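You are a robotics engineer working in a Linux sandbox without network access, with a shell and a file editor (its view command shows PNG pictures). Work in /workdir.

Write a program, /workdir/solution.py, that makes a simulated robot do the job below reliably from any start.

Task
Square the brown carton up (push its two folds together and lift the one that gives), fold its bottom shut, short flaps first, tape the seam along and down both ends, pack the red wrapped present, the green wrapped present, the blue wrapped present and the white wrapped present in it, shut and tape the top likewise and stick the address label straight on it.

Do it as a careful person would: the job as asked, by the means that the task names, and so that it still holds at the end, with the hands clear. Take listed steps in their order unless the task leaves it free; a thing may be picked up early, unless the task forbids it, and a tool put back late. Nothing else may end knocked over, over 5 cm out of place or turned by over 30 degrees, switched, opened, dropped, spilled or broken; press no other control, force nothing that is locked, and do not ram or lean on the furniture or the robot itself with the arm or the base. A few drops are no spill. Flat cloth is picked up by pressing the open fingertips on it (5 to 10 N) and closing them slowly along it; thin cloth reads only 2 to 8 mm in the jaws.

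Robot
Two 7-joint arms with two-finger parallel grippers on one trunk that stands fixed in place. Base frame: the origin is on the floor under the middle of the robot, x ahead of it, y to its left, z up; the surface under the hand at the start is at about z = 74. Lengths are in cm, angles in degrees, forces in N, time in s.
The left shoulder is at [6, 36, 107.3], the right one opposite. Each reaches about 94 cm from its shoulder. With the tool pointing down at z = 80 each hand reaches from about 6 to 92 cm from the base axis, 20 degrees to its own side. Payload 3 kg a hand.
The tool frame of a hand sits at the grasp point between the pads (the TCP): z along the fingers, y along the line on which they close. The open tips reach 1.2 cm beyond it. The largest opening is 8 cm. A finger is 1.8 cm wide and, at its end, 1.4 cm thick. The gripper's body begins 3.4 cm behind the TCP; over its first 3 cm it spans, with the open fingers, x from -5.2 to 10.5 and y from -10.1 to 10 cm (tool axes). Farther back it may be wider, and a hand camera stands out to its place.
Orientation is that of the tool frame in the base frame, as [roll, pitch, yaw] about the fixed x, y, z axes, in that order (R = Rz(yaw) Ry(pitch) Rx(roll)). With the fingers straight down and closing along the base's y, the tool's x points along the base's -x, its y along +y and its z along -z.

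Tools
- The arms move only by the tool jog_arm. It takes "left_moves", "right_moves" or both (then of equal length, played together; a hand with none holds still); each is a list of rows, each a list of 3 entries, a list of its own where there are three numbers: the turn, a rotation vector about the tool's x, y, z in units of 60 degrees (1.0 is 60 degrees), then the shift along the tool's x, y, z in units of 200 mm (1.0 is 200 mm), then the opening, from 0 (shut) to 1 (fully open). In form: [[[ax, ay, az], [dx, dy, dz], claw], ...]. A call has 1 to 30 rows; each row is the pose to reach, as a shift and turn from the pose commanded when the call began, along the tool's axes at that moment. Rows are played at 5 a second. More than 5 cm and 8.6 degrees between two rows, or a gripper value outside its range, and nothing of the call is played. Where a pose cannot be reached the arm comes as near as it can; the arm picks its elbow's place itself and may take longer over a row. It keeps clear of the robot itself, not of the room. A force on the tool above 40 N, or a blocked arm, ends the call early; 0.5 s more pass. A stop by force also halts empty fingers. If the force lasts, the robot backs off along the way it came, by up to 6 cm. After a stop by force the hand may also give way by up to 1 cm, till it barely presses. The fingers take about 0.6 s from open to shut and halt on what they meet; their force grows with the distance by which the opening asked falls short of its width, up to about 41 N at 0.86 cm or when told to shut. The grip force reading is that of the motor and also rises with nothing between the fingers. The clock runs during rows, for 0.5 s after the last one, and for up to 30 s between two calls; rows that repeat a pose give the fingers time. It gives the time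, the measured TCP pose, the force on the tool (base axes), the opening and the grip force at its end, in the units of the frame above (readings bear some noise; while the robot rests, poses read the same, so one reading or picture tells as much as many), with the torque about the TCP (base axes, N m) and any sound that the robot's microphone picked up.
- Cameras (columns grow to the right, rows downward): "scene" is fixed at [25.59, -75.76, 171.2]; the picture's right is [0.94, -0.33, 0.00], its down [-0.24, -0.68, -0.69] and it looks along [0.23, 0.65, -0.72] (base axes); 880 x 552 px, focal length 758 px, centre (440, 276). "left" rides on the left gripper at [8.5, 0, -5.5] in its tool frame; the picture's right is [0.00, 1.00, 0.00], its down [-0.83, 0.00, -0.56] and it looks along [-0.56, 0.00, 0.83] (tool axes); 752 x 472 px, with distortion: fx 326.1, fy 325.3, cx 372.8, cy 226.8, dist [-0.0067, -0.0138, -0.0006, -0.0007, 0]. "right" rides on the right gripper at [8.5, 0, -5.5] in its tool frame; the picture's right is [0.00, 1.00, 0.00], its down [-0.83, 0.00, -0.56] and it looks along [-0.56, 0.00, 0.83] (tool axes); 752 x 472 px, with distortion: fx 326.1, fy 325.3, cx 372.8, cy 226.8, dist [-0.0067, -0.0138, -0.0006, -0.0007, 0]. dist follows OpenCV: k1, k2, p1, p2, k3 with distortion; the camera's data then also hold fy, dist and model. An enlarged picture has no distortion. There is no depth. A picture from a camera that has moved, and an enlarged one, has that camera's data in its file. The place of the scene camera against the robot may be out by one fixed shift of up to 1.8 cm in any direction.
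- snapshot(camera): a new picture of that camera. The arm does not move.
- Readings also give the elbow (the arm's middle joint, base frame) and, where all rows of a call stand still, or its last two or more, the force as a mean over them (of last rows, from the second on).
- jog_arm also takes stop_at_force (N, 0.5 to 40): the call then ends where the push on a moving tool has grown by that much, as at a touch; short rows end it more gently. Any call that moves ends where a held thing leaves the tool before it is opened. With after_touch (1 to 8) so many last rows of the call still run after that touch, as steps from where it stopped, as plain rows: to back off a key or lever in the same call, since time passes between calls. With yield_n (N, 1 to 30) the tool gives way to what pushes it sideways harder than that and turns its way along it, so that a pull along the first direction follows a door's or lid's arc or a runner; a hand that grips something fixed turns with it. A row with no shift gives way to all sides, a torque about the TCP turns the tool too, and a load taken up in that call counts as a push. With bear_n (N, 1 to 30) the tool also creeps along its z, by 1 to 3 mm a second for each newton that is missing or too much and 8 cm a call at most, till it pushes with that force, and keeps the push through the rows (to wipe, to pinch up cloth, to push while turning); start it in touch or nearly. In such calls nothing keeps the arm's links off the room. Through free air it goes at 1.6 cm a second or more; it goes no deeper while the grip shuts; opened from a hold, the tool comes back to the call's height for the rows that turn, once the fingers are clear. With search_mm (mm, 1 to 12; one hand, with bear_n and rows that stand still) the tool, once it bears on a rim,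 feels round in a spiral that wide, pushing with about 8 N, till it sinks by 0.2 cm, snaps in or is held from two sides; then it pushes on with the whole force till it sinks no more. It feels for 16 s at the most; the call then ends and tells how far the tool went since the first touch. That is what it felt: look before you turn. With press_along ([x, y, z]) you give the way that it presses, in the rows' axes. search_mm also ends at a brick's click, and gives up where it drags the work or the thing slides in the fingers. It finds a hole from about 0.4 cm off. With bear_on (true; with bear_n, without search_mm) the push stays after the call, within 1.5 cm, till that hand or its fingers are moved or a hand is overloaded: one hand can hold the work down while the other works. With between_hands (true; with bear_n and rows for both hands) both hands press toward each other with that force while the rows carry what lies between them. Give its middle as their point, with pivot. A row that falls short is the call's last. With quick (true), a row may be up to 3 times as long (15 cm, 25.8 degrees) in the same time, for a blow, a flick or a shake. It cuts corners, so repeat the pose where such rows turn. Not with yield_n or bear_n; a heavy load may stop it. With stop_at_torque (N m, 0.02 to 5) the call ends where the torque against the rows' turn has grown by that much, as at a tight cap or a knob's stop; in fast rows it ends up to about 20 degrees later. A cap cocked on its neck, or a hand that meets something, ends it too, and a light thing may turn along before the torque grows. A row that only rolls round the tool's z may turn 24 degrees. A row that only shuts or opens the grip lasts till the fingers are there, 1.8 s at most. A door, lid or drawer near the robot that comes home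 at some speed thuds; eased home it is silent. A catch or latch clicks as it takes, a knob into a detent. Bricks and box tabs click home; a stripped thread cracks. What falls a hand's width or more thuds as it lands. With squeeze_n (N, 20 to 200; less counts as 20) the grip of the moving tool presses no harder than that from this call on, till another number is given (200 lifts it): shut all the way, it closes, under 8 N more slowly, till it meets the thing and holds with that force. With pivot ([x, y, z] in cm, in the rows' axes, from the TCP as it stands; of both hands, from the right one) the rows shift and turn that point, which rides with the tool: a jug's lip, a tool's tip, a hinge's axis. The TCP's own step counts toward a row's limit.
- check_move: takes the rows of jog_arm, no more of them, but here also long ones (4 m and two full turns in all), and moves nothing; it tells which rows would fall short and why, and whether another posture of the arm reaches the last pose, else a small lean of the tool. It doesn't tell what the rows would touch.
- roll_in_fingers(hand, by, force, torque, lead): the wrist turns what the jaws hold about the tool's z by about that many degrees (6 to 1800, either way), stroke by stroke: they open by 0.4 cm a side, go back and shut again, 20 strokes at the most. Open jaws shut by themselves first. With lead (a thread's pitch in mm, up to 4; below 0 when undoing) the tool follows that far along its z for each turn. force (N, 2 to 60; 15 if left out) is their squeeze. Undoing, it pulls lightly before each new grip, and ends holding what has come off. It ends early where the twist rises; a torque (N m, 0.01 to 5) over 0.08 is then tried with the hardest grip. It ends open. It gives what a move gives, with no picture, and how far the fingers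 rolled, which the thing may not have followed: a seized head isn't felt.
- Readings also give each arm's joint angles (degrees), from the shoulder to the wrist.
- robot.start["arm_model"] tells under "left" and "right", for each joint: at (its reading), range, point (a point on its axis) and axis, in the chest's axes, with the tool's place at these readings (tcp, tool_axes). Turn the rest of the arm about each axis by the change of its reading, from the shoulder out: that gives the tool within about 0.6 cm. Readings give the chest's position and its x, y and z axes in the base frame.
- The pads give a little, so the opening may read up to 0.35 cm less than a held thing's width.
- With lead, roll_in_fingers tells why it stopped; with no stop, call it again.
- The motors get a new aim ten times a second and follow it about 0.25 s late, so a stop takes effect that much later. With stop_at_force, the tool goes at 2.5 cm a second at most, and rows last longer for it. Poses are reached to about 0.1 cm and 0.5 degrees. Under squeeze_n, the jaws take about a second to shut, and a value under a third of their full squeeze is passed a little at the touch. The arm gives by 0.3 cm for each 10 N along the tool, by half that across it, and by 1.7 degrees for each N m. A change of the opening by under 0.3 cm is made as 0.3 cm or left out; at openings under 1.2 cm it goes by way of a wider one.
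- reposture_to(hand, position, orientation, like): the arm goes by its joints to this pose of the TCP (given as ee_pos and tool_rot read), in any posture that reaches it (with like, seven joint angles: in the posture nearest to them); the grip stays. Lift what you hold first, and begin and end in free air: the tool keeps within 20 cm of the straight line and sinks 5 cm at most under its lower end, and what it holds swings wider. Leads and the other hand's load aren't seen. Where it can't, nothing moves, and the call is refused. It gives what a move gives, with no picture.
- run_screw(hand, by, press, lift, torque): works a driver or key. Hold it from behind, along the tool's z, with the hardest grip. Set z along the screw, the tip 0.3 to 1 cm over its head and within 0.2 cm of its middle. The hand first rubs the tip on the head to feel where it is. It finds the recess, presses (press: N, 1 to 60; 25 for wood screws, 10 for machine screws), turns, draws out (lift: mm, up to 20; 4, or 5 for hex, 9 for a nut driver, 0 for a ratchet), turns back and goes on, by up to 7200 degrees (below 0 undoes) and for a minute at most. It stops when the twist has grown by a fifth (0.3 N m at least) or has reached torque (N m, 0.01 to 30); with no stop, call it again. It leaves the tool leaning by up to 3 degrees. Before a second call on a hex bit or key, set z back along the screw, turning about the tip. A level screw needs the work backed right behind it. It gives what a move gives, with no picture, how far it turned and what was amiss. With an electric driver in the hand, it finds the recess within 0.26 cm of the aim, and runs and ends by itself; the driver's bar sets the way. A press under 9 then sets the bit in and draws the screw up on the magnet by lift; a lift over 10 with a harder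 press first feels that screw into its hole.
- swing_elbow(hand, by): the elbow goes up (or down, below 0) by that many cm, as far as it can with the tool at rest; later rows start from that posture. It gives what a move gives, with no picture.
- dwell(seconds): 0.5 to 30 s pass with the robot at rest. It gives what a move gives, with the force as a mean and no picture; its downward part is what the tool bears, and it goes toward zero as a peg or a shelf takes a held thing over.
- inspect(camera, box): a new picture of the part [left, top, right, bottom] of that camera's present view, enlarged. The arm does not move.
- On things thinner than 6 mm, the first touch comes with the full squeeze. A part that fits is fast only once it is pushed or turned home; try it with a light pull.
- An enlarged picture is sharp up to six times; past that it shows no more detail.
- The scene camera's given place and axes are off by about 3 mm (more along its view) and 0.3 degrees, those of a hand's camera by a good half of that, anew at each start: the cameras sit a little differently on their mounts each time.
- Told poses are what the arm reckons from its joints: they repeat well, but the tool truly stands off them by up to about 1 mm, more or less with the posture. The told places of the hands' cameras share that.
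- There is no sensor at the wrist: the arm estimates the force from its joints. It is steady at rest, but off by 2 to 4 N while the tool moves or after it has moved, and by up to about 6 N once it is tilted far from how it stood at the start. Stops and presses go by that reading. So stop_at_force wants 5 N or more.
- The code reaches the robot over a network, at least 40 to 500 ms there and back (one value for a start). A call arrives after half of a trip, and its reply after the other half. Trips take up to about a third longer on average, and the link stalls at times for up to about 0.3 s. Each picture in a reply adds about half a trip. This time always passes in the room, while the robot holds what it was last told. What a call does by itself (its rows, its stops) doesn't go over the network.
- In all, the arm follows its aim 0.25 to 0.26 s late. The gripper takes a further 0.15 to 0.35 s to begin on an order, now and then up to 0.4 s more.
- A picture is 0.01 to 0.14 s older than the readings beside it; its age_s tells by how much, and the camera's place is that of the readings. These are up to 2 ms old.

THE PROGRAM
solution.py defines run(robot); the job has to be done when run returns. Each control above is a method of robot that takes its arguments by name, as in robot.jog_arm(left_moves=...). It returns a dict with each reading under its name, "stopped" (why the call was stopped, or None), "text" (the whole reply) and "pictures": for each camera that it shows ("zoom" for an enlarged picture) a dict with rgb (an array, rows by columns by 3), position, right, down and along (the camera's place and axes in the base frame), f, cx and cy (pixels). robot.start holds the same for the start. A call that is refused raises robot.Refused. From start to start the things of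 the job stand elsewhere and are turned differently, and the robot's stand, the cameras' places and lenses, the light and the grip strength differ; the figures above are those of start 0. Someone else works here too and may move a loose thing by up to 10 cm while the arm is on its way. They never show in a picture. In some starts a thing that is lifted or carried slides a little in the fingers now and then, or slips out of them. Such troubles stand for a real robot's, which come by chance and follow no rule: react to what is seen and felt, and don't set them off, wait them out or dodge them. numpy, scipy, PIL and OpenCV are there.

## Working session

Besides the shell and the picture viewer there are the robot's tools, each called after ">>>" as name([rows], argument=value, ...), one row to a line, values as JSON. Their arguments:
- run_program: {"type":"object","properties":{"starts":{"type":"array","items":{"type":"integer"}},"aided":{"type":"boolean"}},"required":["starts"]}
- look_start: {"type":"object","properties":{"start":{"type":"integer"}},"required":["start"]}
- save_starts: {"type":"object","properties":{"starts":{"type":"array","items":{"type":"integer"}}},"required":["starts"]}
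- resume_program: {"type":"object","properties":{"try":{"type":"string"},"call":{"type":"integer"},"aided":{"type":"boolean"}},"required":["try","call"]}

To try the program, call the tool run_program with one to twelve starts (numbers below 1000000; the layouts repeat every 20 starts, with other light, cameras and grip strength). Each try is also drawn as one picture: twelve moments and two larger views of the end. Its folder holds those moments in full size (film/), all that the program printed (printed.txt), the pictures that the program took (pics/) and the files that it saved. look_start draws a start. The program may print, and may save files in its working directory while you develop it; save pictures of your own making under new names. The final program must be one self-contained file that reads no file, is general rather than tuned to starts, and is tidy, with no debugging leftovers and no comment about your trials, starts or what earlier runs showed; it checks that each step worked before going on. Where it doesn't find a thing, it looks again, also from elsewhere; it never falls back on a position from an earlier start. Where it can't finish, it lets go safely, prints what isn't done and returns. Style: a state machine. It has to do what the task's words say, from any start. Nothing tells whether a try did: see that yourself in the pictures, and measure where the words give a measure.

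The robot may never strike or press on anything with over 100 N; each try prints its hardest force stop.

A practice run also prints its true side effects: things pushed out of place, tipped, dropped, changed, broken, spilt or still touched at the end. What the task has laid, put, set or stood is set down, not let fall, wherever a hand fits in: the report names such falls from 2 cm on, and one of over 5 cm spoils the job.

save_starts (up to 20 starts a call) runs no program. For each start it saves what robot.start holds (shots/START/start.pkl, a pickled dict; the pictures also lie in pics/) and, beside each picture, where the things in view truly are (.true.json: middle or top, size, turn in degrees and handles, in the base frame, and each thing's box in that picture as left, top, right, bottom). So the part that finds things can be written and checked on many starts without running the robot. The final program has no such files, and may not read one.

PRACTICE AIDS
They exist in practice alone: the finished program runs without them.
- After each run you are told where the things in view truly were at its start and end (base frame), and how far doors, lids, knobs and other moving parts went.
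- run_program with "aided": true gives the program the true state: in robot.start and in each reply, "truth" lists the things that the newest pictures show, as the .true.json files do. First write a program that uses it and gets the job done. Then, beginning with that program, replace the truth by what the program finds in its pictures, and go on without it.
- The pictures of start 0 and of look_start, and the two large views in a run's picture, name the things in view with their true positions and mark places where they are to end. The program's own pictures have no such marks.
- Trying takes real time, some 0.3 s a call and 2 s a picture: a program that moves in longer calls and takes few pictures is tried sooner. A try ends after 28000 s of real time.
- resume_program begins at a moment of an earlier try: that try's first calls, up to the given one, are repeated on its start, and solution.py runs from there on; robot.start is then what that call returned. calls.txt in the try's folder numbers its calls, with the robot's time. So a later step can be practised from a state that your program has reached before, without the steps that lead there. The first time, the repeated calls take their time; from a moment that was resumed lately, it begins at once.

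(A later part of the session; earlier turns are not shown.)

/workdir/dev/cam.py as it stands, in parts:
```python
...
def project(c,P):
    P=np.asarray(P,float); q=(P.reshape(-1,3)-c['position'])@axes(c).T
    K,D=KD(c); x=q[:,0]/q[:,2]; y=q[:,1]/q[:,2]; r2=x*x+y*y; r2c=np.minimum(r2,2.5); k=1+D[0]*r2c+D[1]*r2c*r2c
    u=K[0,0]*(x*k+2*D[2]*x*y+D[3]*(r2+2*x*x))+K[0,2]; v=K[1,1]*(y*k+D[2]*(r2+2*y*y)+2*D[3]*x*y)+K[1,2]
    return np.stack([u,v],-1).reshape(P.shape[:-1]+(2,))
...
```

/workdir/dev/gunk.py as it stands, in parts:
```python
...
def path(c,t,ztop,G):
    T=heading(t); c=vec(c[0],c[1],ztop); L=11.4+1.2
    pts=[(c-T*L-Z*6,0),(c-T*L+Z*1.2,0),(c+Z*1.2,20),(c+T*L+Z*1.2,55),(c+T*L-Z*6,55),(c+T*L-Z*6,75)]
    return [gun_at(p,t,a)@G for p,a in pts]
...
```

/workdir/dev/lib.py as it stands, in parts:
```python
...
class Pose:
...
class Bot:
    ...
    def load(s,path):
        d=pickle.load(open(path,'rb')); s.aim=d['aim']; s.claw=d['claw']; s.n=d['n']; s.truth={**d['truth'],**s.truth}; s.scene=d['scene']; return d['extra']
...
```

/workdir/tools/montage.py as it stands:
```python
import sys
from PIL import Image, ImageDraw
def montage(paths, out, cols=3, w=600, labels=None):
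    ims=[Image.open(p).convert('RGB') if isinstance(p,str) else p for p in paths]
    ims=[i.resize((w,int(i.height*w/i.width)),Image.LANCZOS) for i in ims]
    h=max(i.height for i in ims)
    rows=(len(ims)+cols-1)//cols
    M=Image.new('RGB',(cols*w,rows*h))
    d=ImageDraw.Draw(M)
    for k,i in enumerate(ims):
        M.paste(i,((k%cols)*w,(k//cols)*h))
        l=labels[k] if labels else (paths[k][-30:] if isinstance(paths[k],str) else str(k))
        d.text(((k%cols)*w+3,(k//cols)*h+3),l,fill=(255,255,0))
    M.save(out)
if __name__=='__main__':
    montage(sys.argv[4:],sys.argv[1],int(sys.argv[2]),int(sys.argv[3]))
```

>>> run_program(starts=[36,37,38,39,41], aided=true)

```text
start 36: the program ran to its end; ended at 7 s after 9 calls; force stops 0; side effects: none; picture: runs/043_start36/film.png
truly, at the start (base frame, cm): brown carton middle [54.8, -0.2, 74.2], turned -108.0 degrees; wrapped present middle [52.2, 27.2, 76.5], turned -132.0 degrees; brown carton inside top [50.6, 1.1, 81.8], turned -108.0 degrees; wrapped present middle [45.0, 20.1, 76.7], turned -139.0 degrees; wrapped present middle [46.3, 33.1, 76.2], turned -137.0 degrees; wrapped present middle [39.1, 26.1, 76.4], turned -130.0 degrees; address label middle [65.6, 25.5, 81.5], turned -95.0 degrees; present board middle [45.6, 26.6, 74.4], turned -135.0 degrees; label feeder middle [68.2, 25.2, 77.7], turned -95.0 degrees; brown carton back wall middle [50.3, -14.5, 75.1], turned to 178.0 degrees (shut 90.0, open 0.0); brown carton back top flap middle [58.8, -17.2, 75.1], turned to 0.0 degrees (shut 90.0, open 0.0); brown carton right wall middle [49.2, -17.9, 74.4], turned to 2.0 degrees (shut 90.0, open 0.0); brown carton back bottom flap middle [41.8, -11.8, 75.1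], turned to 0.0 degrees (shut 90.0, open 0.0); brown carton right top flap middle [57.3, -20.4, 74.4], turned to -0.0 degrees (shut 90.0, open 0.0); brown carton right bottom flap middle [41.1, -15.3, 74.4], turned to -0.0 degrees (shut 90.0, open 0.0); brown carton left wall middle [55.9, 3.1, 74.8], turned to 2.0 degrees (shut 90.0, open 0.0)
truly, at the end (base frame, cm): brown carton middle [54.8, -0.2, 74.2], turned -108.0 degrees; wrapped present middle [52.2, 27.2, 76.5], turned -132.0 degrees; brown carton inside top [50.6, 1.1, 81.8], turned -108.0 degrees; wrapped present middle [45.0, 20.1, 76.7], turned -139.0 degrees; wrapped present middle [46.3, 33.1, 76.2], turned -137.0 degrees; wrapped present middle [39.1, 26.1, 76.4], turned -130.0 degrees; address label middle [65.6, 25.5, 81.5], turned -95.0 degrees; label feeder middle [68.2, 25.2, 77.7], turned -95.0 degrees; present board middle [45.6, 26.6, 74.4], turned -135.0 degrees; brown carton right top flap middle [57.3, -20.4, 74.4], turned to -0.0 degrees (shut 90.0, open 0.0); brown carton right wall middle [49.2, -17.9, 74.4], turned to 2.0 degrees (shut 90.0, open 0.0); brown carton back top flap middle [58.8, -17.2, 75.1], turned to 0.0 degrees (shut 90.0, open 0.0); brown carton back wall middle [50.3, -14.5, 75.1], turned to 178.0 degrees (shut 90.0, open 0.0); brown carton right bottom flap middle [41.1, -15.3, 74.4], turned to -0.0 degrees (shut 90.0, open 0.0); brown carton back bottom flap middle [41.8, -11.8, 75.1], turned to 0.0 degrees (shut 90.0, open 0.0); brown carton left wall middle [55.9, 3.1, 74.8], turned to 2.0 degrees (shut 90.0, open 0.0)
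truly, parts that move: brown carton back wall turns from 90 (shut) to 0 (open) degrees: 178 at the start, 178 to 178 on the way, 178 at the end; brown carton back top flap turns from 90 (shut) to 0 (open) degrees: 0 at the start, 0 to 0 on the way, 0 at the end; brown carton right wall turns from 90 (shut) to 0 (open) degrees: 2 at the start, 2 to 2 on the way, 2 at the end; brown carton back bottom flap turns from 90 (shut) to 0 (open) degrees: 0 at the start, 0 to 0 on the way, 0 at the end; brown carton right top flap turns from 90 (shut) to 0 (open) degrees: -0 at the start, -0 to -0 on the way, -0 at the end; brown carton right bottom flap turns from 90 (shut) to 0 (open) degrees: -0 at the start, -0 to -0 on the way, -0 at the end; brown carton left wall turns from 90 (shut) to 0 (open) degrees: 2 at the start, 2 to 2 on the way, 2 at the end; brown carton left bottom flap turns from 90 (shut) to 0 (open) degrees: 0 at the start, 0 to 0 on the way, 0 at the end

start 37: the program ran to its end; ended at 12 s after 9 calls; force stops 0; side effects: none; picture: runs/043_start37/film.png
truly, at the start (base frame, cm): brown carton middle [45.2, -5.4, 74.2], turned -79.0 degrees; brown carton inside top [40.8, -6.2, 81.8], turned -79.0 degrees; wrapped present middle [35.6, 34.7, 76.7], turned 56.0 degrees; wrapped present middle [38.0, 21.9, 76.2], turned 58.0 degrees; wrapped present middle [42.9, 30.6, 76.4], turned 65.0 degrees; address label middle [59.6, 28.8, 81.5], turned -80.0 degrees; label feeder middle [62.1, 29.2, 77.7], turned -80.0 degrees; carton leaflet middle [78.7, -2.2, 87.3], turned -73.0 degrees; present board middle [36.8, 28.3, 74.4], turned 60.0 degrees; brown carton back top flap middle [56.8, -18.4, 75.1], turned to 0.0 degrees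 (shut 90.0, open 0.0); brown carton right top flap middle [57.1, -21.9, 74.4], turned to -0.0 degrees (shut 90.0, open 0.0); brown carton front top flap middle [53.9, -3.7, 74.2], turned to 0.0 degrees (shut 90.0, open 0.0); brown carton back wall middle [48.1, -20.1, 75.1], turned to 178.0 degrees (shut 90.0, open 0.0); brown carton left top flap middle [52.9, -0.3, 74.8], turned to 0.0 degrees (shut 90.0, open 0.0); brown carton right wall middle [48.7, -23.5, 74.4], turned to 2.0 degrees (shut 90.0, open 0.0); brown carton left wall middle [44.5, -1.9, 74.8], turned to 2.0 degrees (shut 90.0, open 0.0)
truly, at the end (base frame, cm): brown carton middle [45.2, -5.4, 74.2], turned -79.0 degrees; wrapped present middle [30.7, 26.0, 76.5], turned 63.0 degrees; brown carton inside top [40.8, -6.2, 81.8], turned -79.0 degrees; wrapped present middle [35.6, 34.7, 76.7], turned 56.0 degrees; wrapped present middle [38.0, 21.9, 76.2], turned 58.0 degrees; wrapped present middle [42.9, 30.6, 76.4], turned 65.0 degrees; address label middle [59.6, 28.8, 81.5], turned -80.0 degrees; label feeder middle [62.1, 29.2, 77.7], turned -80.0 degrees; red tape gun middle [42.6, -40.3, 76.9], turned 12.0 degrees; brown carton right wall middle [48.7, -23.5, 74.4], turned to 2.0 degrees (shut 90.0, open 0.0); brown carton back wall middle [48.1, -20.1, 75.1], turned to 178.0 degrees (shut 90.0, open 0.0); present board middle [36.8, 28.3, 74.4], turned 60.0 degrees; brown carton right bottom flap middle [40.4, -25.1, 74.4], turned to -0.0 degrees (shut 90.0, open 0.0); brown carton back bottom flap middle [39.3, -21.8, 75.1], turned to 0.0 degrees (shut 90.0, open 0.0); brown carton right top flap middle [57.1, -21.9, 74.4], turned to -0.0 degrees (shut 90.0, open 0.0); brown carton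 back top flap middle [56.8, -18.4, 75.1], turned to 0.0 degrees (shut 90.0, open 0.0)
truly, parts that move: brown carton back top flap turns from 90 (shut) to 0 (open) degrees: 0 at the start, 0 to 0 on the way, 0 at the end; brown carton right top flap turns from 90 (shut) to 0 (open) degrees: -0 at the start, -0 to -0 on the way, -0 at the end; brown carton front top flap turns from 90 (shut) to 0 (open) degrees: 0 at the start, 0 to 0 on the way, 0 at the end; brown carton back wall turns from 90 (shut) to 0 (open) degrees: 178 at the start, 178 to 178 on the way, 178 at the end; brown carton left top flap turns from 90 (shut) to 0 (open) degrees: 0 at the start, 0 to 0 on the way, 0 at the end; brown carton right wall turns from 90 (shut) to 0 (open) degrees: 2 at the start, 2 to 2 on the way, 2 at the end; brown carton left wall turns from 90 (shut) to 0 (open) degrees: 2 at the start, 2 to 2 on the way, 2 at the end; brown carton right bottom flap turns from 90 (shut) to 0 (open) degrees: -0 at the start, -0 to -0 on the way, -0 at the end

start 38: the program ran to its end; ended at 10 s after 9 calls; force stops 0; side effects: none; picture: runs/043_start38/film.png
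truly, at the start (base frame, cm): brown carton middle [51.5, -1.0, 74.2], turned -90.0 degrees; wrapped present middle [41.5, 24.5, 76.5], turned 91.0 degrees; brown carton inside top [47.0, -1.0, 81.8], turned -90.0 degrees; wrapped present middle [41.9, 34.5, 76.7], turned 84.0 degrees; wrapped present middle [49.9, 24.2, 76.2], turned 86.0 degrees; wrapped present middle [50.3, 34.2, 76.4], turned 93.0 degrees; address label middle [65.4, 24.5, 81.5], turned -90.0 degrees; brown carton back top flap middle [60.4, -16.0, 75.1], turned to 0.0 degrees (shut 90.0, open 0.0); brown carton back wall middle [51.5, -16.0, 75.1], turned to 178.0 degrees (shut 90.0, open 0.0); brown carton right top flap middle [60.0, -19.5, 74.4], turned to -0.0 degrees (shut 90.0, open 0.0); brown carton right wall middle [51.5, -19.5, 74.4], turned to 2.0 degrees (shut 90.0, open 0.0); brown carton front top flap middle [60.4, -1.0, 74.2], turned to 0.0 degrees (shut 90.0, open 0.0); brown carton left top flap middle [60.0, 2.5, 74.8], turned to 0.0 degrees (shut 90.0, open 0.0); label feeder middle [68.0, 24.5, 77.7], turned -90.0 degrees; brown carton back bottom flap middle [42.6, -16.0, 75.1], turned to 0.0 degrees (shut 90.0, open 0.0); brown carton left wall middle [51.5, 2.5, 74.8], turned to 2.0 degrees (shut 90.0, open 0.0)
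truly, at the end (base frame, cm): brown carton middle [51.5, -1.0, 74.2], turned -90.0 degrees; wrapped present middle [41.5, 24.5, 76.5], turned 91.0 degrees; brown carton inside top [47.0, -1.0, 81.8], turned -90.0 degrees; wrapped present middle [41.9, 34.5, 76.7], turned 84.0 degrees; wrapped present middle [49.9, 24.2, 76.2], turned 86.0 degrees; wrapped present middle [50.3, 34.2, 76.4], turned 93.0 degrees; address label middle [65.4, 24.5, 81.5], turned -90.0 degrees; label feeder middle [68.0, 24.5, 77.7], turned -90.0 degrees; present board middle [45.9, 29.3, 74.4], turned 88.0 degrees; red tape gun middle [53.5, -38.0, 76.9], turned 10.0 degrees; brown carton right wall middle [51.5, -19.5, 74.4], turned to 2.0 degrees (shut 90.0, open 0.0); brown carton back wall middle [51.5, -16.0, 75.1], turned to 178.0 degrees (shut 90.0, open 0.0); brown carton right top flap middle [60.0, -19.5, 74.4], turned to -0.0 degrees (shut 90.0, open 0.0); brown carton right bottom flap middle [43.0, -19.5, 74.4], turned to -0.0 degrees (shut 90.0, open 0.0); brown carton back top flap middle [60.4, -16.0, 75.1], turned to 0.0 degrees (shut 90.0, open 0.0); brown carton back bottom flap middle [42.6, -16.0, 75.1], turned to 0.0 degrees (shut 90.0, open 0.0)
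truly, parts that move: brown carton back top flap turns from 90 (shut) to 0 (open) degrees: 0 at the start, 0 to 0 on the way, 0 at the end; brown carton back wall turns from 90 (shut) to 0 (open) degrees: 178 at the start, 178 to 178 on the way, 178 at the end; brown carton right top flap turns from 90 (shut) to 0 (open) degrees: -0 at the start, -0 to -0 on the way, -0 at the end; brown carton right wall turns from 90 (shut) to 0 (open) degrees: 2 at the start, 2 to 2 on the way, 2 at the end; brown carton front top flap turns from 90 (shut) to 0 (open) degrees: 0 at the start, 0 to 0 on the way, 0 at the end; brown carton left top flap turns from 90 (shut) to 0 (open) degrees: 0 at the start, 0 to 0 on the way, 0 at the end; brown carton back bottom flap turns from 90 (shut) to 0 (open) degrees: 0 at the start, 0 to 0 on the way, 0 at the end; brown carton left wall turns from 90 (shut) to 0 (open) degrees: 2 at the start, 2 to 2 on the way, 2 at the end

start 39: the program crashed; ended at 3 s after 3 calls; force stops 0; side effects: none; picture: runs/043_start39/film.png
truly, at the start (base frame, cm): brown carton middle [54.8, -0.8, 74.2], turned -91.0 degrees; wrapped present middle [42.2, 24.0, 76.5], turned 131.0 degrees; brown carton inside top [50.3, -0.7, 81.8], turned -91.0 degrees; wrapped present middle [36.0, 31.9, 76.7], turned 124.0 degrees; wrapped present middle [48.8, 29.2, 76.2], turned 126.0 degrees; wrapped present middle [42.6, 37.1, 76.4], turned 133.0 degrees; address label middle [67.4, 21.2, 81.5], turned -101.0 degrees; brown carton back top flap middle [63.3, -16.0, 75.1], turned to 0.0 degrees (shut 90.0, open 0.0); carton leaflet middle [83.6, -9.9, 87.3], turned -99.0 degrees; brown carton back wall middle [54.4, -15.8,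 75.1], turned to 178.0 degrees (shut 90.0, open 0.0); present board middle [42.4, 30.6, 74.4], turned 128.0 degrees; brown carton front top flap middle [63.6, -1.0, 74.2], turned to 0.0 degrees (shut 90.0, open 0.0); label feeder middle [69.9, 20.7, 77.7], turned -101.0 degrees; brown carton left top flap middle [63.3, 2.5, 74.8], turned to 0.0 degrees (shut 90.0, open 0.0); brown carton back bottom flap middle [45.5, -15.6, 75.1], turned to 0.0 degrees (shut 90.0, open 0.0); brown carton left wall middle [54.8, 2.7, 74.8], turned to 2.0 degrees (shut 90.0, open 0.0)
truly, at the end (base frame, cm): wrapped present middle [42.2, 24.0, 76.5], turned 131.0 degrees; brown carton inside top [50.3, -0.7, 81.8], turned -91.0 degrees; wrapped present middle [36.0, 31.9, 76.7], turned 124.0 degrees; wrapped present middle [48.8, 29.2, 76.2], turned 126.0 degrees; wrapped present middle [42.6, 37.1, 76.4], turned 133.0 degrees; address label middle [67.4, 21.2, 81.5], turned -101.0 degrees; label feeder middle [69.9, 20.7, 77.7], turned -101.0 degrees; brown carton back wall middle [54.4, -15.8, 75.1], turned to 178.0 degrees (shut 90.0, open 0.0); brown carton back top flap middle [63.3, -16.0, 75.1], turned to 0.0 degrees (shut 90.0, open 0.0); brown carton left wall middle [54.8, 2.7, 74.8], turned to 2.0 degrees (shut 90.0, open 0.0); brown carton back bottom flap middle [45.5, -15.6, 75.1], turned to 0.0 degrees (shut 90.0, open 0.0)
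truly, parts that move: brown carton back top flap turns from 90 (shut) to 0 (open) degrees: 0 at the start, 0 to 0 on the way, 0 at the end; brown carton back wall turns from 90 (shut) to 0 (open) degrees: 178 at the start, 178 to 178 on the way, 178 at the end; brown carton front top flap turns from 90 (shut) to 0 (open) degrees: 0 at the start, 0 to 0 on the way, 0 at the end; brown carton left top flap turns from 90 (shut) to 0 (open) degrees: 0 at the start, 0 to 0 on the way, 0 at the end; brown carton back bottom flap turns from 90 (shut) to 0 (open) degrees: 0 at the start, 0 to 0 on the way, 0 at the end; brown carton left wall turns from 90 (shut) to 0 (open) degrees: 2 at the start, 2 to 2 on the way, 2 at the end
Traceback (most recent call last):
  File "solution.py", line 8, in run
    g=T['red tape gun']; W=Pose(g['centre'],rot(Z,g['yaw'])); G=W@Pose([-5,-1.77,0],down(0))
      ~^^^^^^^^^^^^^^^^
KeyError: 'red tape gun'

start 41: the program ran to its end; ended at 9 s after 9 calls; force stops 0; side effects: none; picture: runs/043_start41/film.png
truly, at the start (base frame, cm): brown carton middle [53.0, -2.3, 74.2], turned -99.0 degrees; wrapped present middle [45.2, 17.6, 76.5], turned 143.0 degrees; brown carton inside top [48.6, -1.6, 81.8], turned -99.0 degrees; wrapped present middle [37.6, 24.0, 76.7], turned 136.0 degrees; wrapped present middle [50.6, 24.0, 76.2], turned 138.0 degrees; wrapped present middle [43.0, 30.4, 76.4], turned 145.0 degrees; address label middle [64.3, 25.5, 81.5], turned -106.0 degrees; brown carton front bottom flap middle [44.3, -0.9, 74.2], turned to 0.0 degrees (shut 90.0, open 0.0); brown carton left wall middle [53.6, 1.1, 74.8], turned to 2.0 degrees (shut 90.0, open 0.0); brown carton left bottom flap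 middle [45.2, 2.5, 74.8], turned to 0.0 degrees (shut 90.0, open 0.0); brown carton back wall middle [50.6, -17.1, 75.1], turned to 178.0 degrees (shut 90.0, open 0.0); brown carton back bottom flap middle [41.9, -15.7, 75.1], turned to 0.0 degrees (shut 90.0, open 0.0); brown carton front top flap middle [61.8, -3.8, 74.2], turned to 0.0 degrees (shut 90.0, open 0.0); brown carton right bottom flap middle [41.7, -19.2, 74.4], turned to -0.0 degrees (shut 90.0, open 0.0); brown carton right wall middle [50.0, -20.6, 74.4], turned to 2.0 degrees (shut 90.0, open 0.0); brown carton left top flap middle [62.0, -0.2, 74.8], turned to 0.0 degrees (shut 90.0, open 0.0)
truly, at the end (base frame, cm): brown carton middle [53.0, -2.3, 74.2], turned -99.0 degrees; wrapped present middle [45.2, 17.6, 76.5], turned 143.0 degrees; brown carton inside top [48.6, -1.6, 81.8], turned -99.0 degrees; wrapped present middle [37.6, 24.0, 76.7], turned 136.0 degrees; wrapped present middle [50.6, 24.0, 76.2], turned 138.0 degrees; wrapped present middle [43.0, 30.4, 76.4], turned 145.0 degrees; address label middle [64.3, 25.5, 81.5], turned -106.0 degrees; label feeder middle [66.8, 24.8, 77.7], turned -106.0 degrees; present board middle [44.1, 24.0, 74.4], turned 140.0 degrees; brown carton right wall middle [50.0, -20.6, 74.4], turned to 2.0 degrees (shut 90.0, open 0.0); brown carton back wall middle [50.6, -17.1, 75.1], turned to 178.0 degrees (shut 90.0, open 0.0); brown carton right top flap middle [58.4, -22.0, 74.4], turned to -0.0 degrees (shut 90.0, open 0.0); brown carton back top flap middle [59.4, -18.5, 75.1], turned to 0.0 degrees (shut 90.0, open 0.0); brown carton right bottom flap middle [41.7, -19.2, 74.4], turned to -0.0 degrees (shut 90.0, open 0.0); brown carton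 back bottom flap middle [41.9, -15.7, 75.1], turned to 0.0 degrees (shut 90.0, open 0.0); red tape gun middle [55.8, -45.9, 76.9], turned 26.0 degrees
truly, parts that move: brown carton front bottom flap turns from 90 (shut) to 0 (open) degrees: 0 at the start, 0 to 0 on the way, 0 at the end; brown carton left wall turns from 90 (shut) to 0 (open) degrees: 2 at the start, 2 to 2 on the way, 2 at the end; brown carton left bottom flap turns from 90 (shut) to 0 (open) degrees: 0 at the start, 0 to 0 on the way, 0 at the end; brown carton back wall turns from 90 (shut) to 0 (open) degrees: 178 at the start, 178 to 178 on the way, 178 at the end; brown carton back bottom flap turns from 90 (shut) to 0 (open) degrees: 0 at the start, 0 to 0 on the way, 0 at the end; brown carton front top flap turns from 90 (shut) to 0 (open) degrees: 0 at the start, 0 to 0 on the way, 0 at the end; brown carton right bottom flap turns from 90 (shut) to 0 (open) degrees: -0 at the start, -0 to -0 on the way, -0 at the end; brown carton right wall turns from 90 (shut) to 0 (open) degrees: 2 at the start, 2 to 2 on the way, 2 at the end
```

```bash
cd /workdir; ls -l --time-style=full-iso runs/04[23]*/log.txt | awk '{print $7,$9}'; nproc; free -g | head -2; python3 tools/montage.py view/m.png 4 470 $(ls runs/04[123]_*/pics/002_left.png | grep -v 041_start21)
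```

```text
11:20:56.755691319 runs/042_start24/log.txt
11:21:30.301756460 runs/042_start25/log.txt
11:21:12.457757261 runs/042_start26/log.txt
11:21:18.535880641 runs/042_start27/log.txt
11:21:08.349757446 runs/042_start28/log.txt
11:21:15.323144371 runs/042_start29/log.txt
11:20:51.997758180 runs/042_start30/log.txt
11:21:15.825757110 runs/042_start31/log.txt
11:21:17.209363073 runs/042_start32/log.txt
11:20:55.489758023 runs/042_start33/log.txt
11:20:53.885758095 runs/042_start34/log.txt
11:20:50.485758248 runs/042_start35/log.txt
11:22:10.461754657 runs/043_start36/log.txt
11:22:16.513754385 runs/043_start37/log.txt
11:22:26.477753937 runs/043_start38/log.txt
11:22:01.197767517 runs/043_start39/log.txt
11:22:11.809754596 runs/043_start41/log.txt
2
               total        used        free      shared  buff/cache   available
Mem:               3           0           3           0           0           3
```

View /workdir/view/m.png

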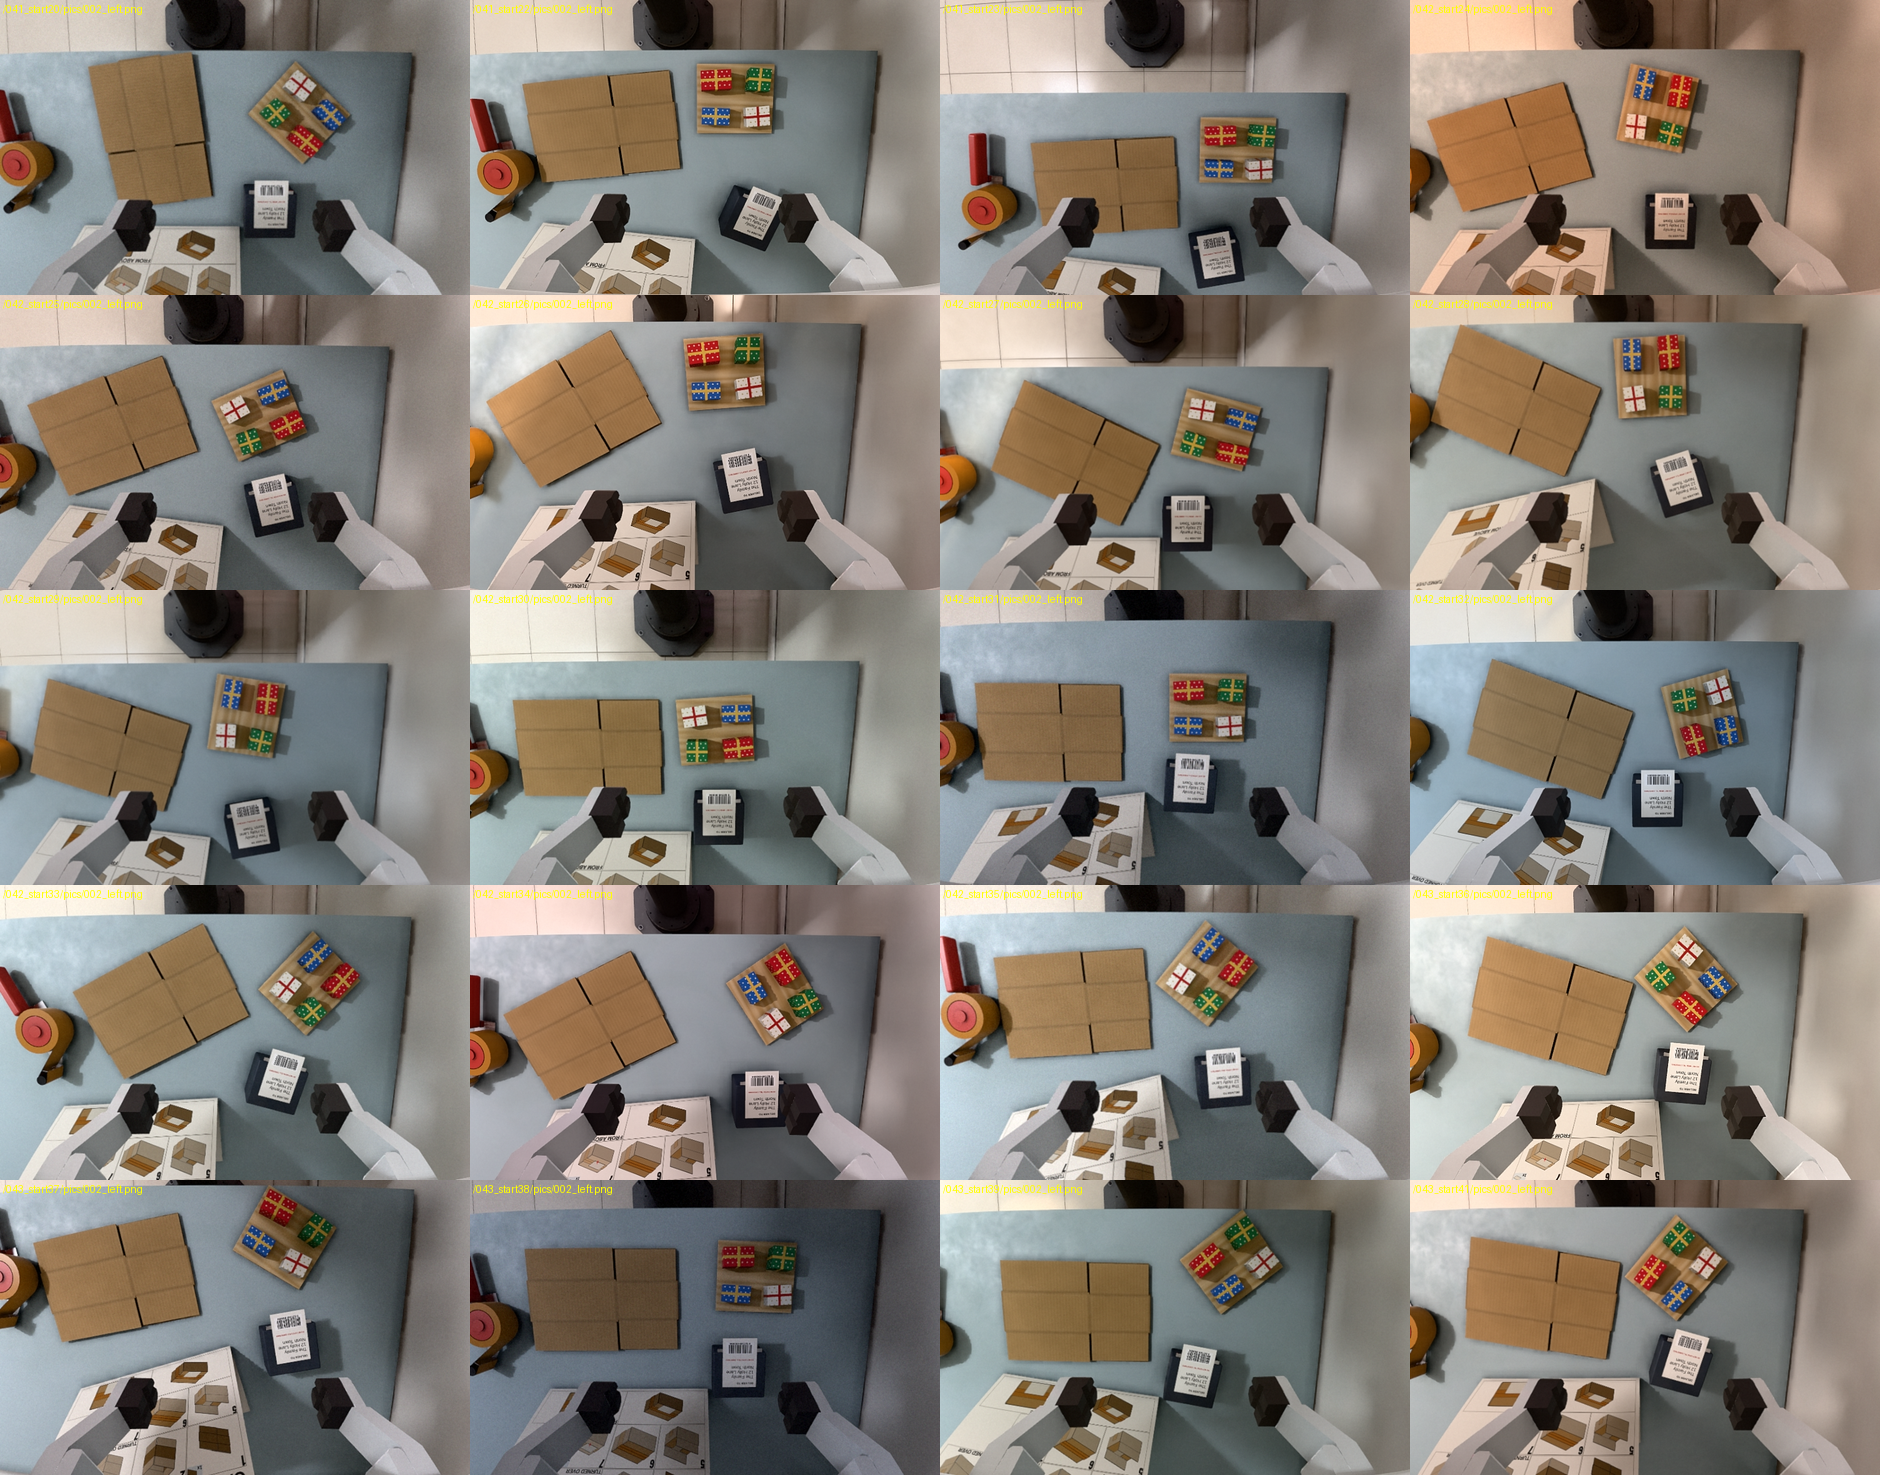

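```bash
cd /workdir
cat > dev/data.py <<'E'
import glob, json, re, numpy as np, cam
def things(path):
    try: T=json.load(open(path.replace('.png','.true.json')))['things']
    except FileNotFoundError: return {}
    return {t['name']+(str(t['size'][0]) if t['name']=='wrapped present' else ''):t for t in T}
def survey():
    out=[]
    for d in sorted(glob.glob('/workdir/runs/04[123]_*')):
        n=int(d.split('start')[1])
        if n==21: continue
        ps=sorted(glob.glob(d+'/pics/*.png')); T={}
        for p in ps+glob.glob(f'/workdir/shots/{n%20}/pics/*.png'): T={**things(p),**T}
        out.append((n,[p for p in ps if not p.split('/')[-1].startswith('000')],T))
    return sorted(out,key=lambda o:o[0]%20)
E
cat > /tmp/c.py <<'E'
import sys; sys.path.insert(0,'/workdir/dev')
from data import *; from lib import *; import cv2
S=survey(); print(sorted(S[0][2])); print(S[0][1])
def col(c,P):
    uv=cam.project(c,np.array(P,float)); u,v=int(uv[0]),int(uv[1])
    if not(3<u<748 and 3<v<468): return np.full(3,np.nan)
    return np.median(c['rgb'][v-3:v+4,u-3:u+4].reshape(-1,3),0)
def f(c): l=np.log(c+4); return np.array([l[0]-l[2],l[1]-(l[0]+l[2])/2,c.mean()/100])
for n,ps,T in S:
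    print(n,[k for k in ('red tape gun','carton leaflet','label feeder','present board','brown carton') if k not in T],end=' ')
    if 'brown carton' not in T: print(); continue
    t=T['brown carton']; C=Pose(t['centre'],rot(Z,t['yaw']))
    for p in ps[:2]:
        c=cam.load(p)
        a=f(col(c,C@vec(10,0,1))); b=f(col(c,C@vec(10,-14.5 if n!=20 else 16,0)))
        print('| cart',a.round(2),'tab',b.round(2),'d',(a-b)[:2].round(2),end=' ')
    print()
E
python3 /tmp/c.py
```

```text
['address label', 'brown carton back bottom flap', 'brown carton back top flap', 'brown carton back wall', 'brown carton front bottom flap', 'brown carton inside', 'brown carton left wall', 'brown carton right bottom flap', 'brown carton right top flap', 'brown carton right wall', 'label feeder', 'present board', 'wrapped present5.0', 'wrapped present5.6', 'wrapped present6.6', 'wrapped present7.0']
['/workdir/runs/041_start20/pics/002_left.png', '/workdir/runs/041_start20/pics/003_right.png', '/workdir/runs/041_start20/pics/006_left.png', '/workdir/runs/041_start20/pics/007_right.png', '/workdir/runs/041_start20/pics/009_left.png', '/workdir/runs/041_start20/pics/010_right.png']
20 ['red tape gun', 'carton leaflet', 'brown carton'] 
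41 ['red tape gun', 'carton leaflet', 'label feeder'] | cart [0.78 0.08 1.11] tab [0.   0.01 1.78] d [0.78 0.07] | cart [0.86 0.11 0.77] tab [-0.06  0.02  1.12] d [0.92 0.09] 
22 ['red tape gun', 'carton leaflet', 'present board'] | cart [0.7  0.1  1.07] tab [-0.08  0.02  1.65] d [0.78 0.08] | cart [0.78 0.13 0.9 ] tab [-0.12  0.04  1.36] d [0.9  0.09] 
23 ['red tape gun', 'carton leaflet', 'label feeder'] | cart [0.7  0.08 1.01] tab [-0.08  0.01  1.56] d [0.78 0.07] | cart [0.75 0.1  1.06] tab [-0.13  0.01  1.57] d [0.88 0.09] 
24 ['red tape gun', 'carton leaflet', 'label feeder'] | cart [0.99 0.07 1.13] tab [ 0.18 -0.01  1.74] d [0.82 0.08] | cart [0.93 0.14 0.86] tab [-0.03  0.02  1.31] d [0.96 0.12] 
25 ['red tape gun', 'label feeder'] | cart [0.68 0.07 1.06] tab [-0.06  0.    1.69] d [0.74 0.07] | cart [0.76 0.07 1.18] tab [-0.07 -0.01  1.81] d [0.83 0.07] 
26 ['red tape gun', 'carton leaflet', 'present board'] | cart [0.75 0.07 1.18] tab [0.02 0.01 2.16] d [0.73 0.06] | cart [0.8  0.11 0.87] tab [-0.03  0.02  1.66] d [0.83 0.09] 
27 ['red tape gun', 'label feeder'] | cart [0.81 0.11 0.98] tab [-0.07  0.02  1.44] d [0.89 0.09] | cart [1.01 0.14 0.81] tab [-0.03  0.02  1.2 ] d [1.05 0.12] 
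28 ['red tape gun'] | cart [0.75 0.08 1.15] tab [0.01 0.02 1.57] d [0.74 0.06] | cart [0.87 0.11 0.87] tab [0.   0.02 1.27] d [0.87 0.09] 
29 ['red tape gun', 'carton leaflet', 'label feeder'] | cart [0.62 0.08 1.03] tab [-0.16  0.02  1.55] d [0.77 0.06] | cart [0.78 0.11 0.8 ] tab [-0.15  0.03  1.17] d [0.94 0.08] 
30 ['red tape gun', 'carton leaflet', 'label feeder'] | cart [0.68 0.12 1.1 ] tab [-0.11  0.04  1.67] d [0.79 0.08] | cart [0.84 0.14 0.84] tab [-0.11  0.05  1.31] d [0.94 0.1 ] 
31 ['red tape gun', 'carton leaflet'] | cart [0.6  0.06 1.06] tab [-0.14  0.01  1.7 ] d [0.75 0.05] | cart [0.72 0.1  0.87] tab [-0.16  0.01  1.32] d [0.88 0.09] 
32 ['red tape gun', 'carton leaflet', 'label feeder', 'present board'] | cart [0.52 0.07 1.05] tab [-0.22  0.03  1.56] d [0.74 0.05] | cart [0.58 0.1  0.83] tab [-0.25  0.04  1.25] d [0.83 0.06] 
33 ['red tape gun', 'carton leaflet', 'label feeder', 'present board'] | cart [0.63 0.08 1.12] tab [-0.14  0.03  1.81] d [0.77 0.06] | cart [0.71 0.1  0.85] tab [-0.18  0.01  1.28] d [0.89 0.08] 
34 ['red tape gun', 'carton leaflet'] | cart [0.74 0.05 1.13] tab [-0.05 -0.02  1.83] d [0.79 0.07] | cart [0.78 0.1  0.87] tab [-0.15  0.01  1.4 ] d [0.92 0.09] 
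35 ['red tape gun', 'carton leaflet'] | cart [0.61 0.08 1.24] tab [-0.13  0.02  1.89] d [0.74 0.06] | cart [0.73 0.08 0.92] tab [-0.12  0.01  1.42] d [0.85 0.07] 
36 ['red tape gun', 'label feeder'] | cart [0.7  0.07 1.31] tab [-0.02  0.02  1.87] d [0.73 0.05] | cart [0.75 0.12 0.99] tab [-0.13  0.03  1.39] d [0.87 0.09] 
37 ['red tape gun', 'carton leaflet'] | cart [0.65 0.07 1.13] tab [-0.11  0.01  1.74] d [0.76 0.07] | cart [0.8  0.11 0.84] tab [-0.13  0.01  1.26] d [0.93 0.1 ] 
38 ['red tape gun'] | cart [0.55 0.04 0.74] tab [-0.21 -0.    1.13] d [0.76 0.04] | cart [0.67 0.07 0.92] tab [-0.19 -0.01  1.44] d [0.86 0.07] 
39 ['red tape gun'] | cart [0.73 0.13 1.  ] tab [-0.11  0.04  1.58] d [0.84 0.08] | cart [0.93 0.18 0.76] tab [-0.11  0.04  1.19] d [1.04 0.14] 
```

```bash
cd /workdir && cat > /tmp/c.py <<'E'
import sys; sys.path.insert(0,'/workdir/dev'); sys.path.insert(0,'/workdir/tools')
from data import *; from lib import *; import cv2
from montage import montage; from PIL import Image
S=survey(); ims=[]
for n,ps,T in S:
    if n not in (24,38,27,32,26,20): continue
    for p in ps[:2]:
        c=cam.load(p); l=np.log(cv2.GaussianBlur(c['rgb'].astype(np.float32),(0,0),1.2)+6)
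        w=l[...,0]-l[...,2]
        ref=np.percentile(w[60:330],15)
        im=cv2.applyColorMap(np.clip((w-ref+0.2)/1.3*255,0,255).astype(np.uint8),cv2.COLORMAP_TURBO)[...,::-1]
        ims.append(Image.fromarray(im))
montage(ims,'/workdir/view/m.png',4,470)
E
python3 /tmp/c.py
```

```text
(no output)
```

View /workdir/view/m.png

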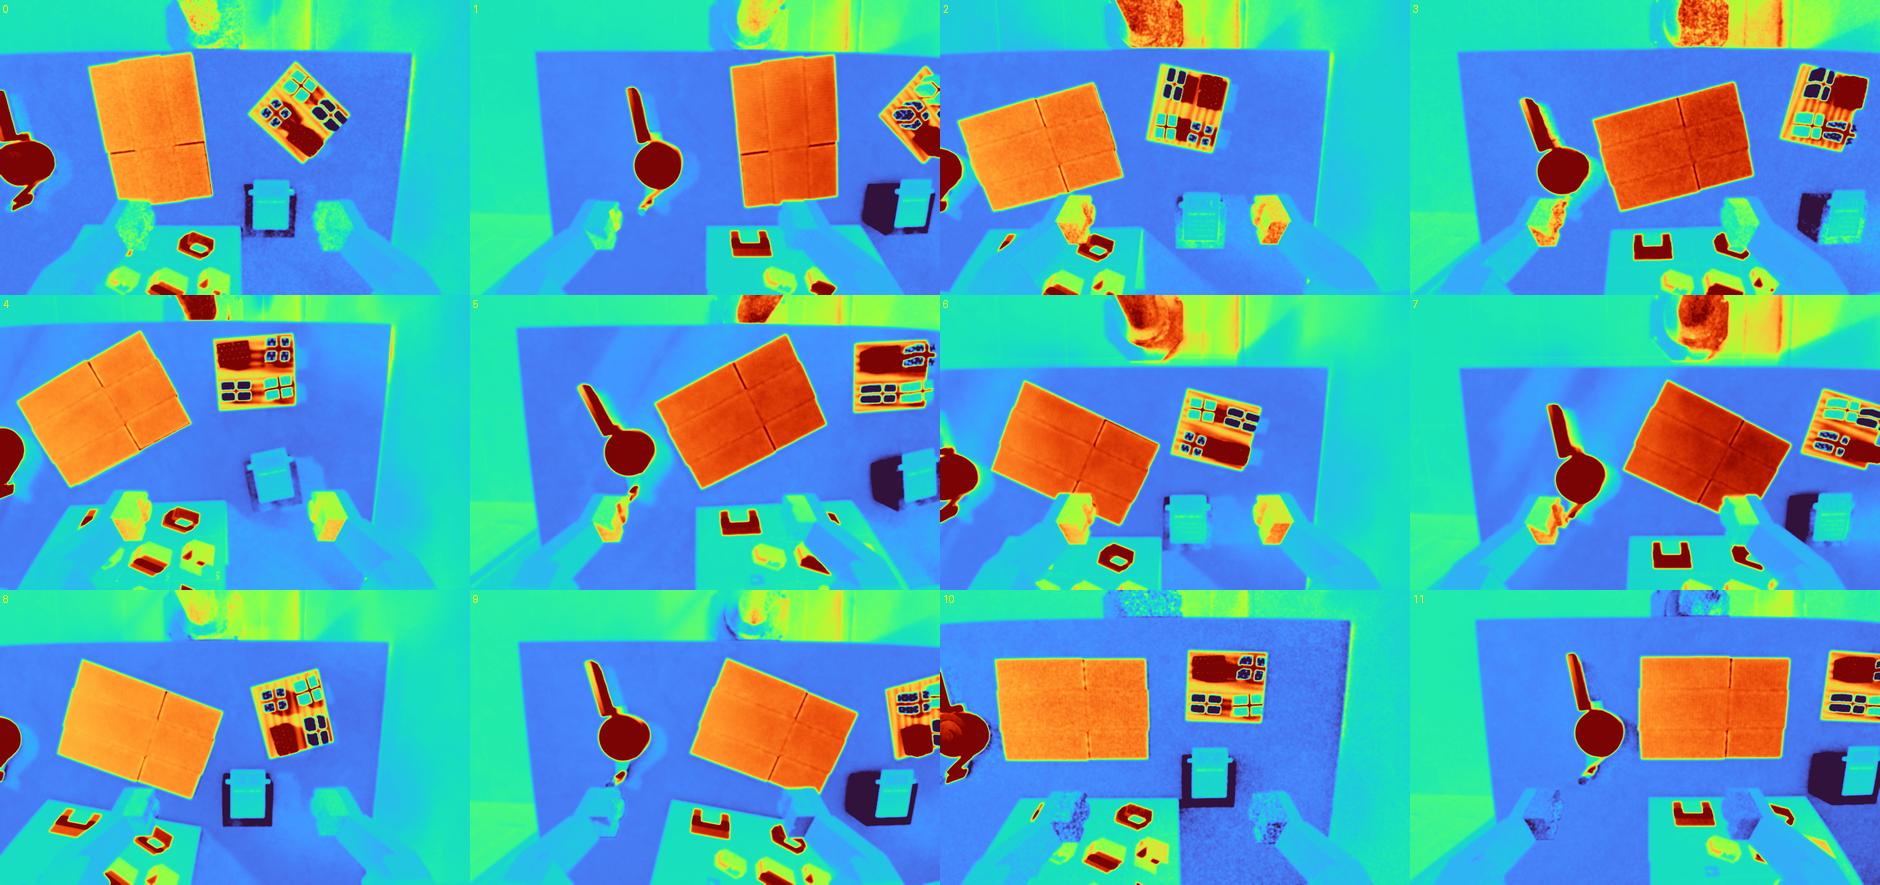

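```bash
cd /workdir && ls runs/033_start10/pics | grep -c true; ls runs/033_start10/pics | tail -4; ls runs/042_start25; cat runs/042_start25/printed.txt | head; python3 - <<'E'
import pickle,sys
sys.path.insert(0,'dev')
d=pickle.load(open('runs/039_start10/state_x.pkl','rb'))
for k,v in d['truth'].items(): print(k,{a:b for a,b in v.items() if a not in('name','box')})
E
cat runs/042_start25/pics/007_right.json
```

```text
0
293_left.json
293_left.png
296_left.json
296_left.png
calls.txt
film
film.png
log.txt
pics
printed.txt
solution.py
brown carton {'centre': [55.8, -4.6, 79.2], 'size': [22.0, 10.1, 0.4], 'yaw': 12.0, 'tilt': 90, 'foot_top_z': [74.2, 84.3]}
wrapped present[7.0, 4.4, 3.4] {'centre': [58.3, -15.5, 76.0], 'size': [7.0, 4.4, 3.4], 'yaw': -79.0, 'tilt': 0, 'foot_top_z': [74.3, 77.8]}
brown carton inside {'top': [56.7, -11.1, 74.8], 'size': [20.8, 13.8], 'yaw': 15.0}
wrapped present[5.0, 5.0, 3.8] {'centre': [56.9, -8.2, 76.2], 'size': [5.0, 5.0, 3.8], 'yaw': -78.0, 'tilt': 0, 'foot_top_z': [74.3, 78.1]}
wrapped present[6.6, 4.0, 2.8] {'centre': [58.5, -15.3, 79.1], 'size': [6.6, 4.0, 2.8], 'yaw': -78.0, 'tilt': 0, 'foot_top_z': [77.7, 80.6]}
wrapped present[5.6, 4.6, 3.2] {'centre': [56.9, -8.3, 79.7], 'size': [5.6, 4.6, 3.2], 'yaw': -76.0, 'tilt': 0, 'foot_top_z': [78.1, 81.3]}
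address label {'centre': [74.4, 19.5, 94.0], 'size': [7.6, 11.4, 0.0], 'yaw': -90.0, 'tilt': 35, 'foot_top_z': [91.1, 97.0]}
brown carton back bottom flap {'centre': [58.6, -15.8, 74.2], 'handles': [[61.5, -12.1, 74.2]], 'moves': 'turns', 'axis': [0.98, 0.2, 0.0], 'pivot': [59.4, -19.5, 74.2], 'now': 90.0, 'shut_open': [90.0, 0.0]}
brown carton front bottom flap {'centre': [56.5, -8.3, 74.2], 'handles': [[53.6, -12.0, 74.2]], 'moves': 'turns', 'axis': [-0.98, -0.2, 0.0], 'pivot': [55.8, -4.6, 74.2], 'now': 90.0, 'shut_open': [90.0, 0.0]}
brown carton right bottom flap {'centre': [64.8, -10.7, 74.5], 'handles': [[61.4, -9.1, 74.5]], 'moves': 'turns', 'axis': [-0.24, 0.97, 0.0], 'pivot': [68.5, -9.8, 74.6], 'now': 89.7, 'shut_open': [90.0, 0.0]}
brown carton left bottom flap {'centre': [50.3, -13.4, 74.5], 'handles': [[53.8, -15.0, 74.5]], 'moves': 'turns', 'axis': [0.24, -0.97, 0.0], 'pivot': [46.6, -14.3, 74.6], 'now': 89.7, 'shut_open': [90.0, 0.0]}
brown carton back wall {'centre': [59.4, -19.5, 79.2], 'moves': 'turns', 'axis': [0.0, 0.0, -1.0], 'pivot': [70.1, -17.1, 79.2], 'now': 92.3, 'shut_open': [90.0, 0.0]}
present board {'centre': [56.9, 19.1, 74.4], 'size': [19.0, 17.0, 0.8], 'yaw': -86.0, 'tilt': 0, 'foot_top_z': [74.0, 74.8]}
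brown carton right wall {'centre': [68.5, -9.8, 79.2], 'moves': 'turns', 'axis': [0.0, 0.0, -1.0], 'pivot': [66.6, -2.5, 79.2], 'now': 87.7, 'shut_open': [90.0, 0.0]}
brown carton left wall {'centre': [46.6, -14.3, 79.2], 'moves': 'turns', 'axis': [0.0, 0.0, -1.0], 'pivot': [48.6, -21.6, 79.2], 'now': 87.7, 'shut_open': [90.0, 0.0]}
brown carton back top flap {'centre': [58.6, -15.8, 84.3], 'handles': [[58.0, -12.9, 84.3]], 'moves': 'turns', 'axis': [-0.98, -0.2, 0.0], 'pivot': [59.4, -19.5, 84.3], 'now': 90.3, 'shut_open': [90.0, 0.0]}
red tape gun {'centre': [63.4, -43.1, 76.9], 'size': [30.7, 12.5, 5.8], 'yaw': 9.0, 'tilt': 0, 'foot_top_z': [74.0, 79.8], 'handles': [[54.5, -46.3, 76.9]]}
brown carton left top flap {'centre': [50.3, -13.4, 83.9], 'handles': [[53.2, -12.7, 83.9]], 'moves': 'turns', 'axis': [-0.24, 0.97, 0.0], 'pivot': [46.6, -14.3, 83.9], 'now': 90.0, 'shut_open': [90.0, 0.0]}
brown carton right top flap {'centre': [64.8, -10.7, 83.9], 'handles': [[61.9, -11.4, 83.9]], 'moves': 'turns', 'axis': [0.24, -0.97, 0.0], 'pivot': [68.5, -9.8, 83.9], 'now': 90.0, 'shut_open': [90.0, 0.0]}
brown carton front top flap {'centre': [56.5, -8.3, 84.3], 'handles': [[57.1, -11.2, 84.3]], 'moves': 'turns', 'axis': [0.98, 0.2, 0.0], 'pivot': [55.8, -4.6, 84.3], 'now': 90.3, 'shut_open': [90.0, 0.0]}
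label feeder {'centre': [78.0, 19.5, 77.7], 'size': [12.0, 11.8, 7.5], 'yaw': -90.0, 'tilt': 0, 'foot_top_z': [74.0, 81.5]}
carton leaflet {'centre': [94.5, -8.5, 87.3], 'size': [42.0, 19.3, 26.5], 'yaw': -90.0, 'tilt': 0, 'foot_top_z': [74.0, 100.5]}
{"position": [48.22, -47.71, 100.49], "right": [-0.2204, 0.9754, -0.0006], "down": [0.8076, 0.1828, 0.5606], "along": [0.5468, 0.123, -0.8282], "f": 326.1, "cx": 372.8, "cy": 226.8, "fy": 325.3, "dist": [-0.0067, -0.0138, -0.0006, -0.0007, 0], "model": "radial", "age_s": 0.055}
```

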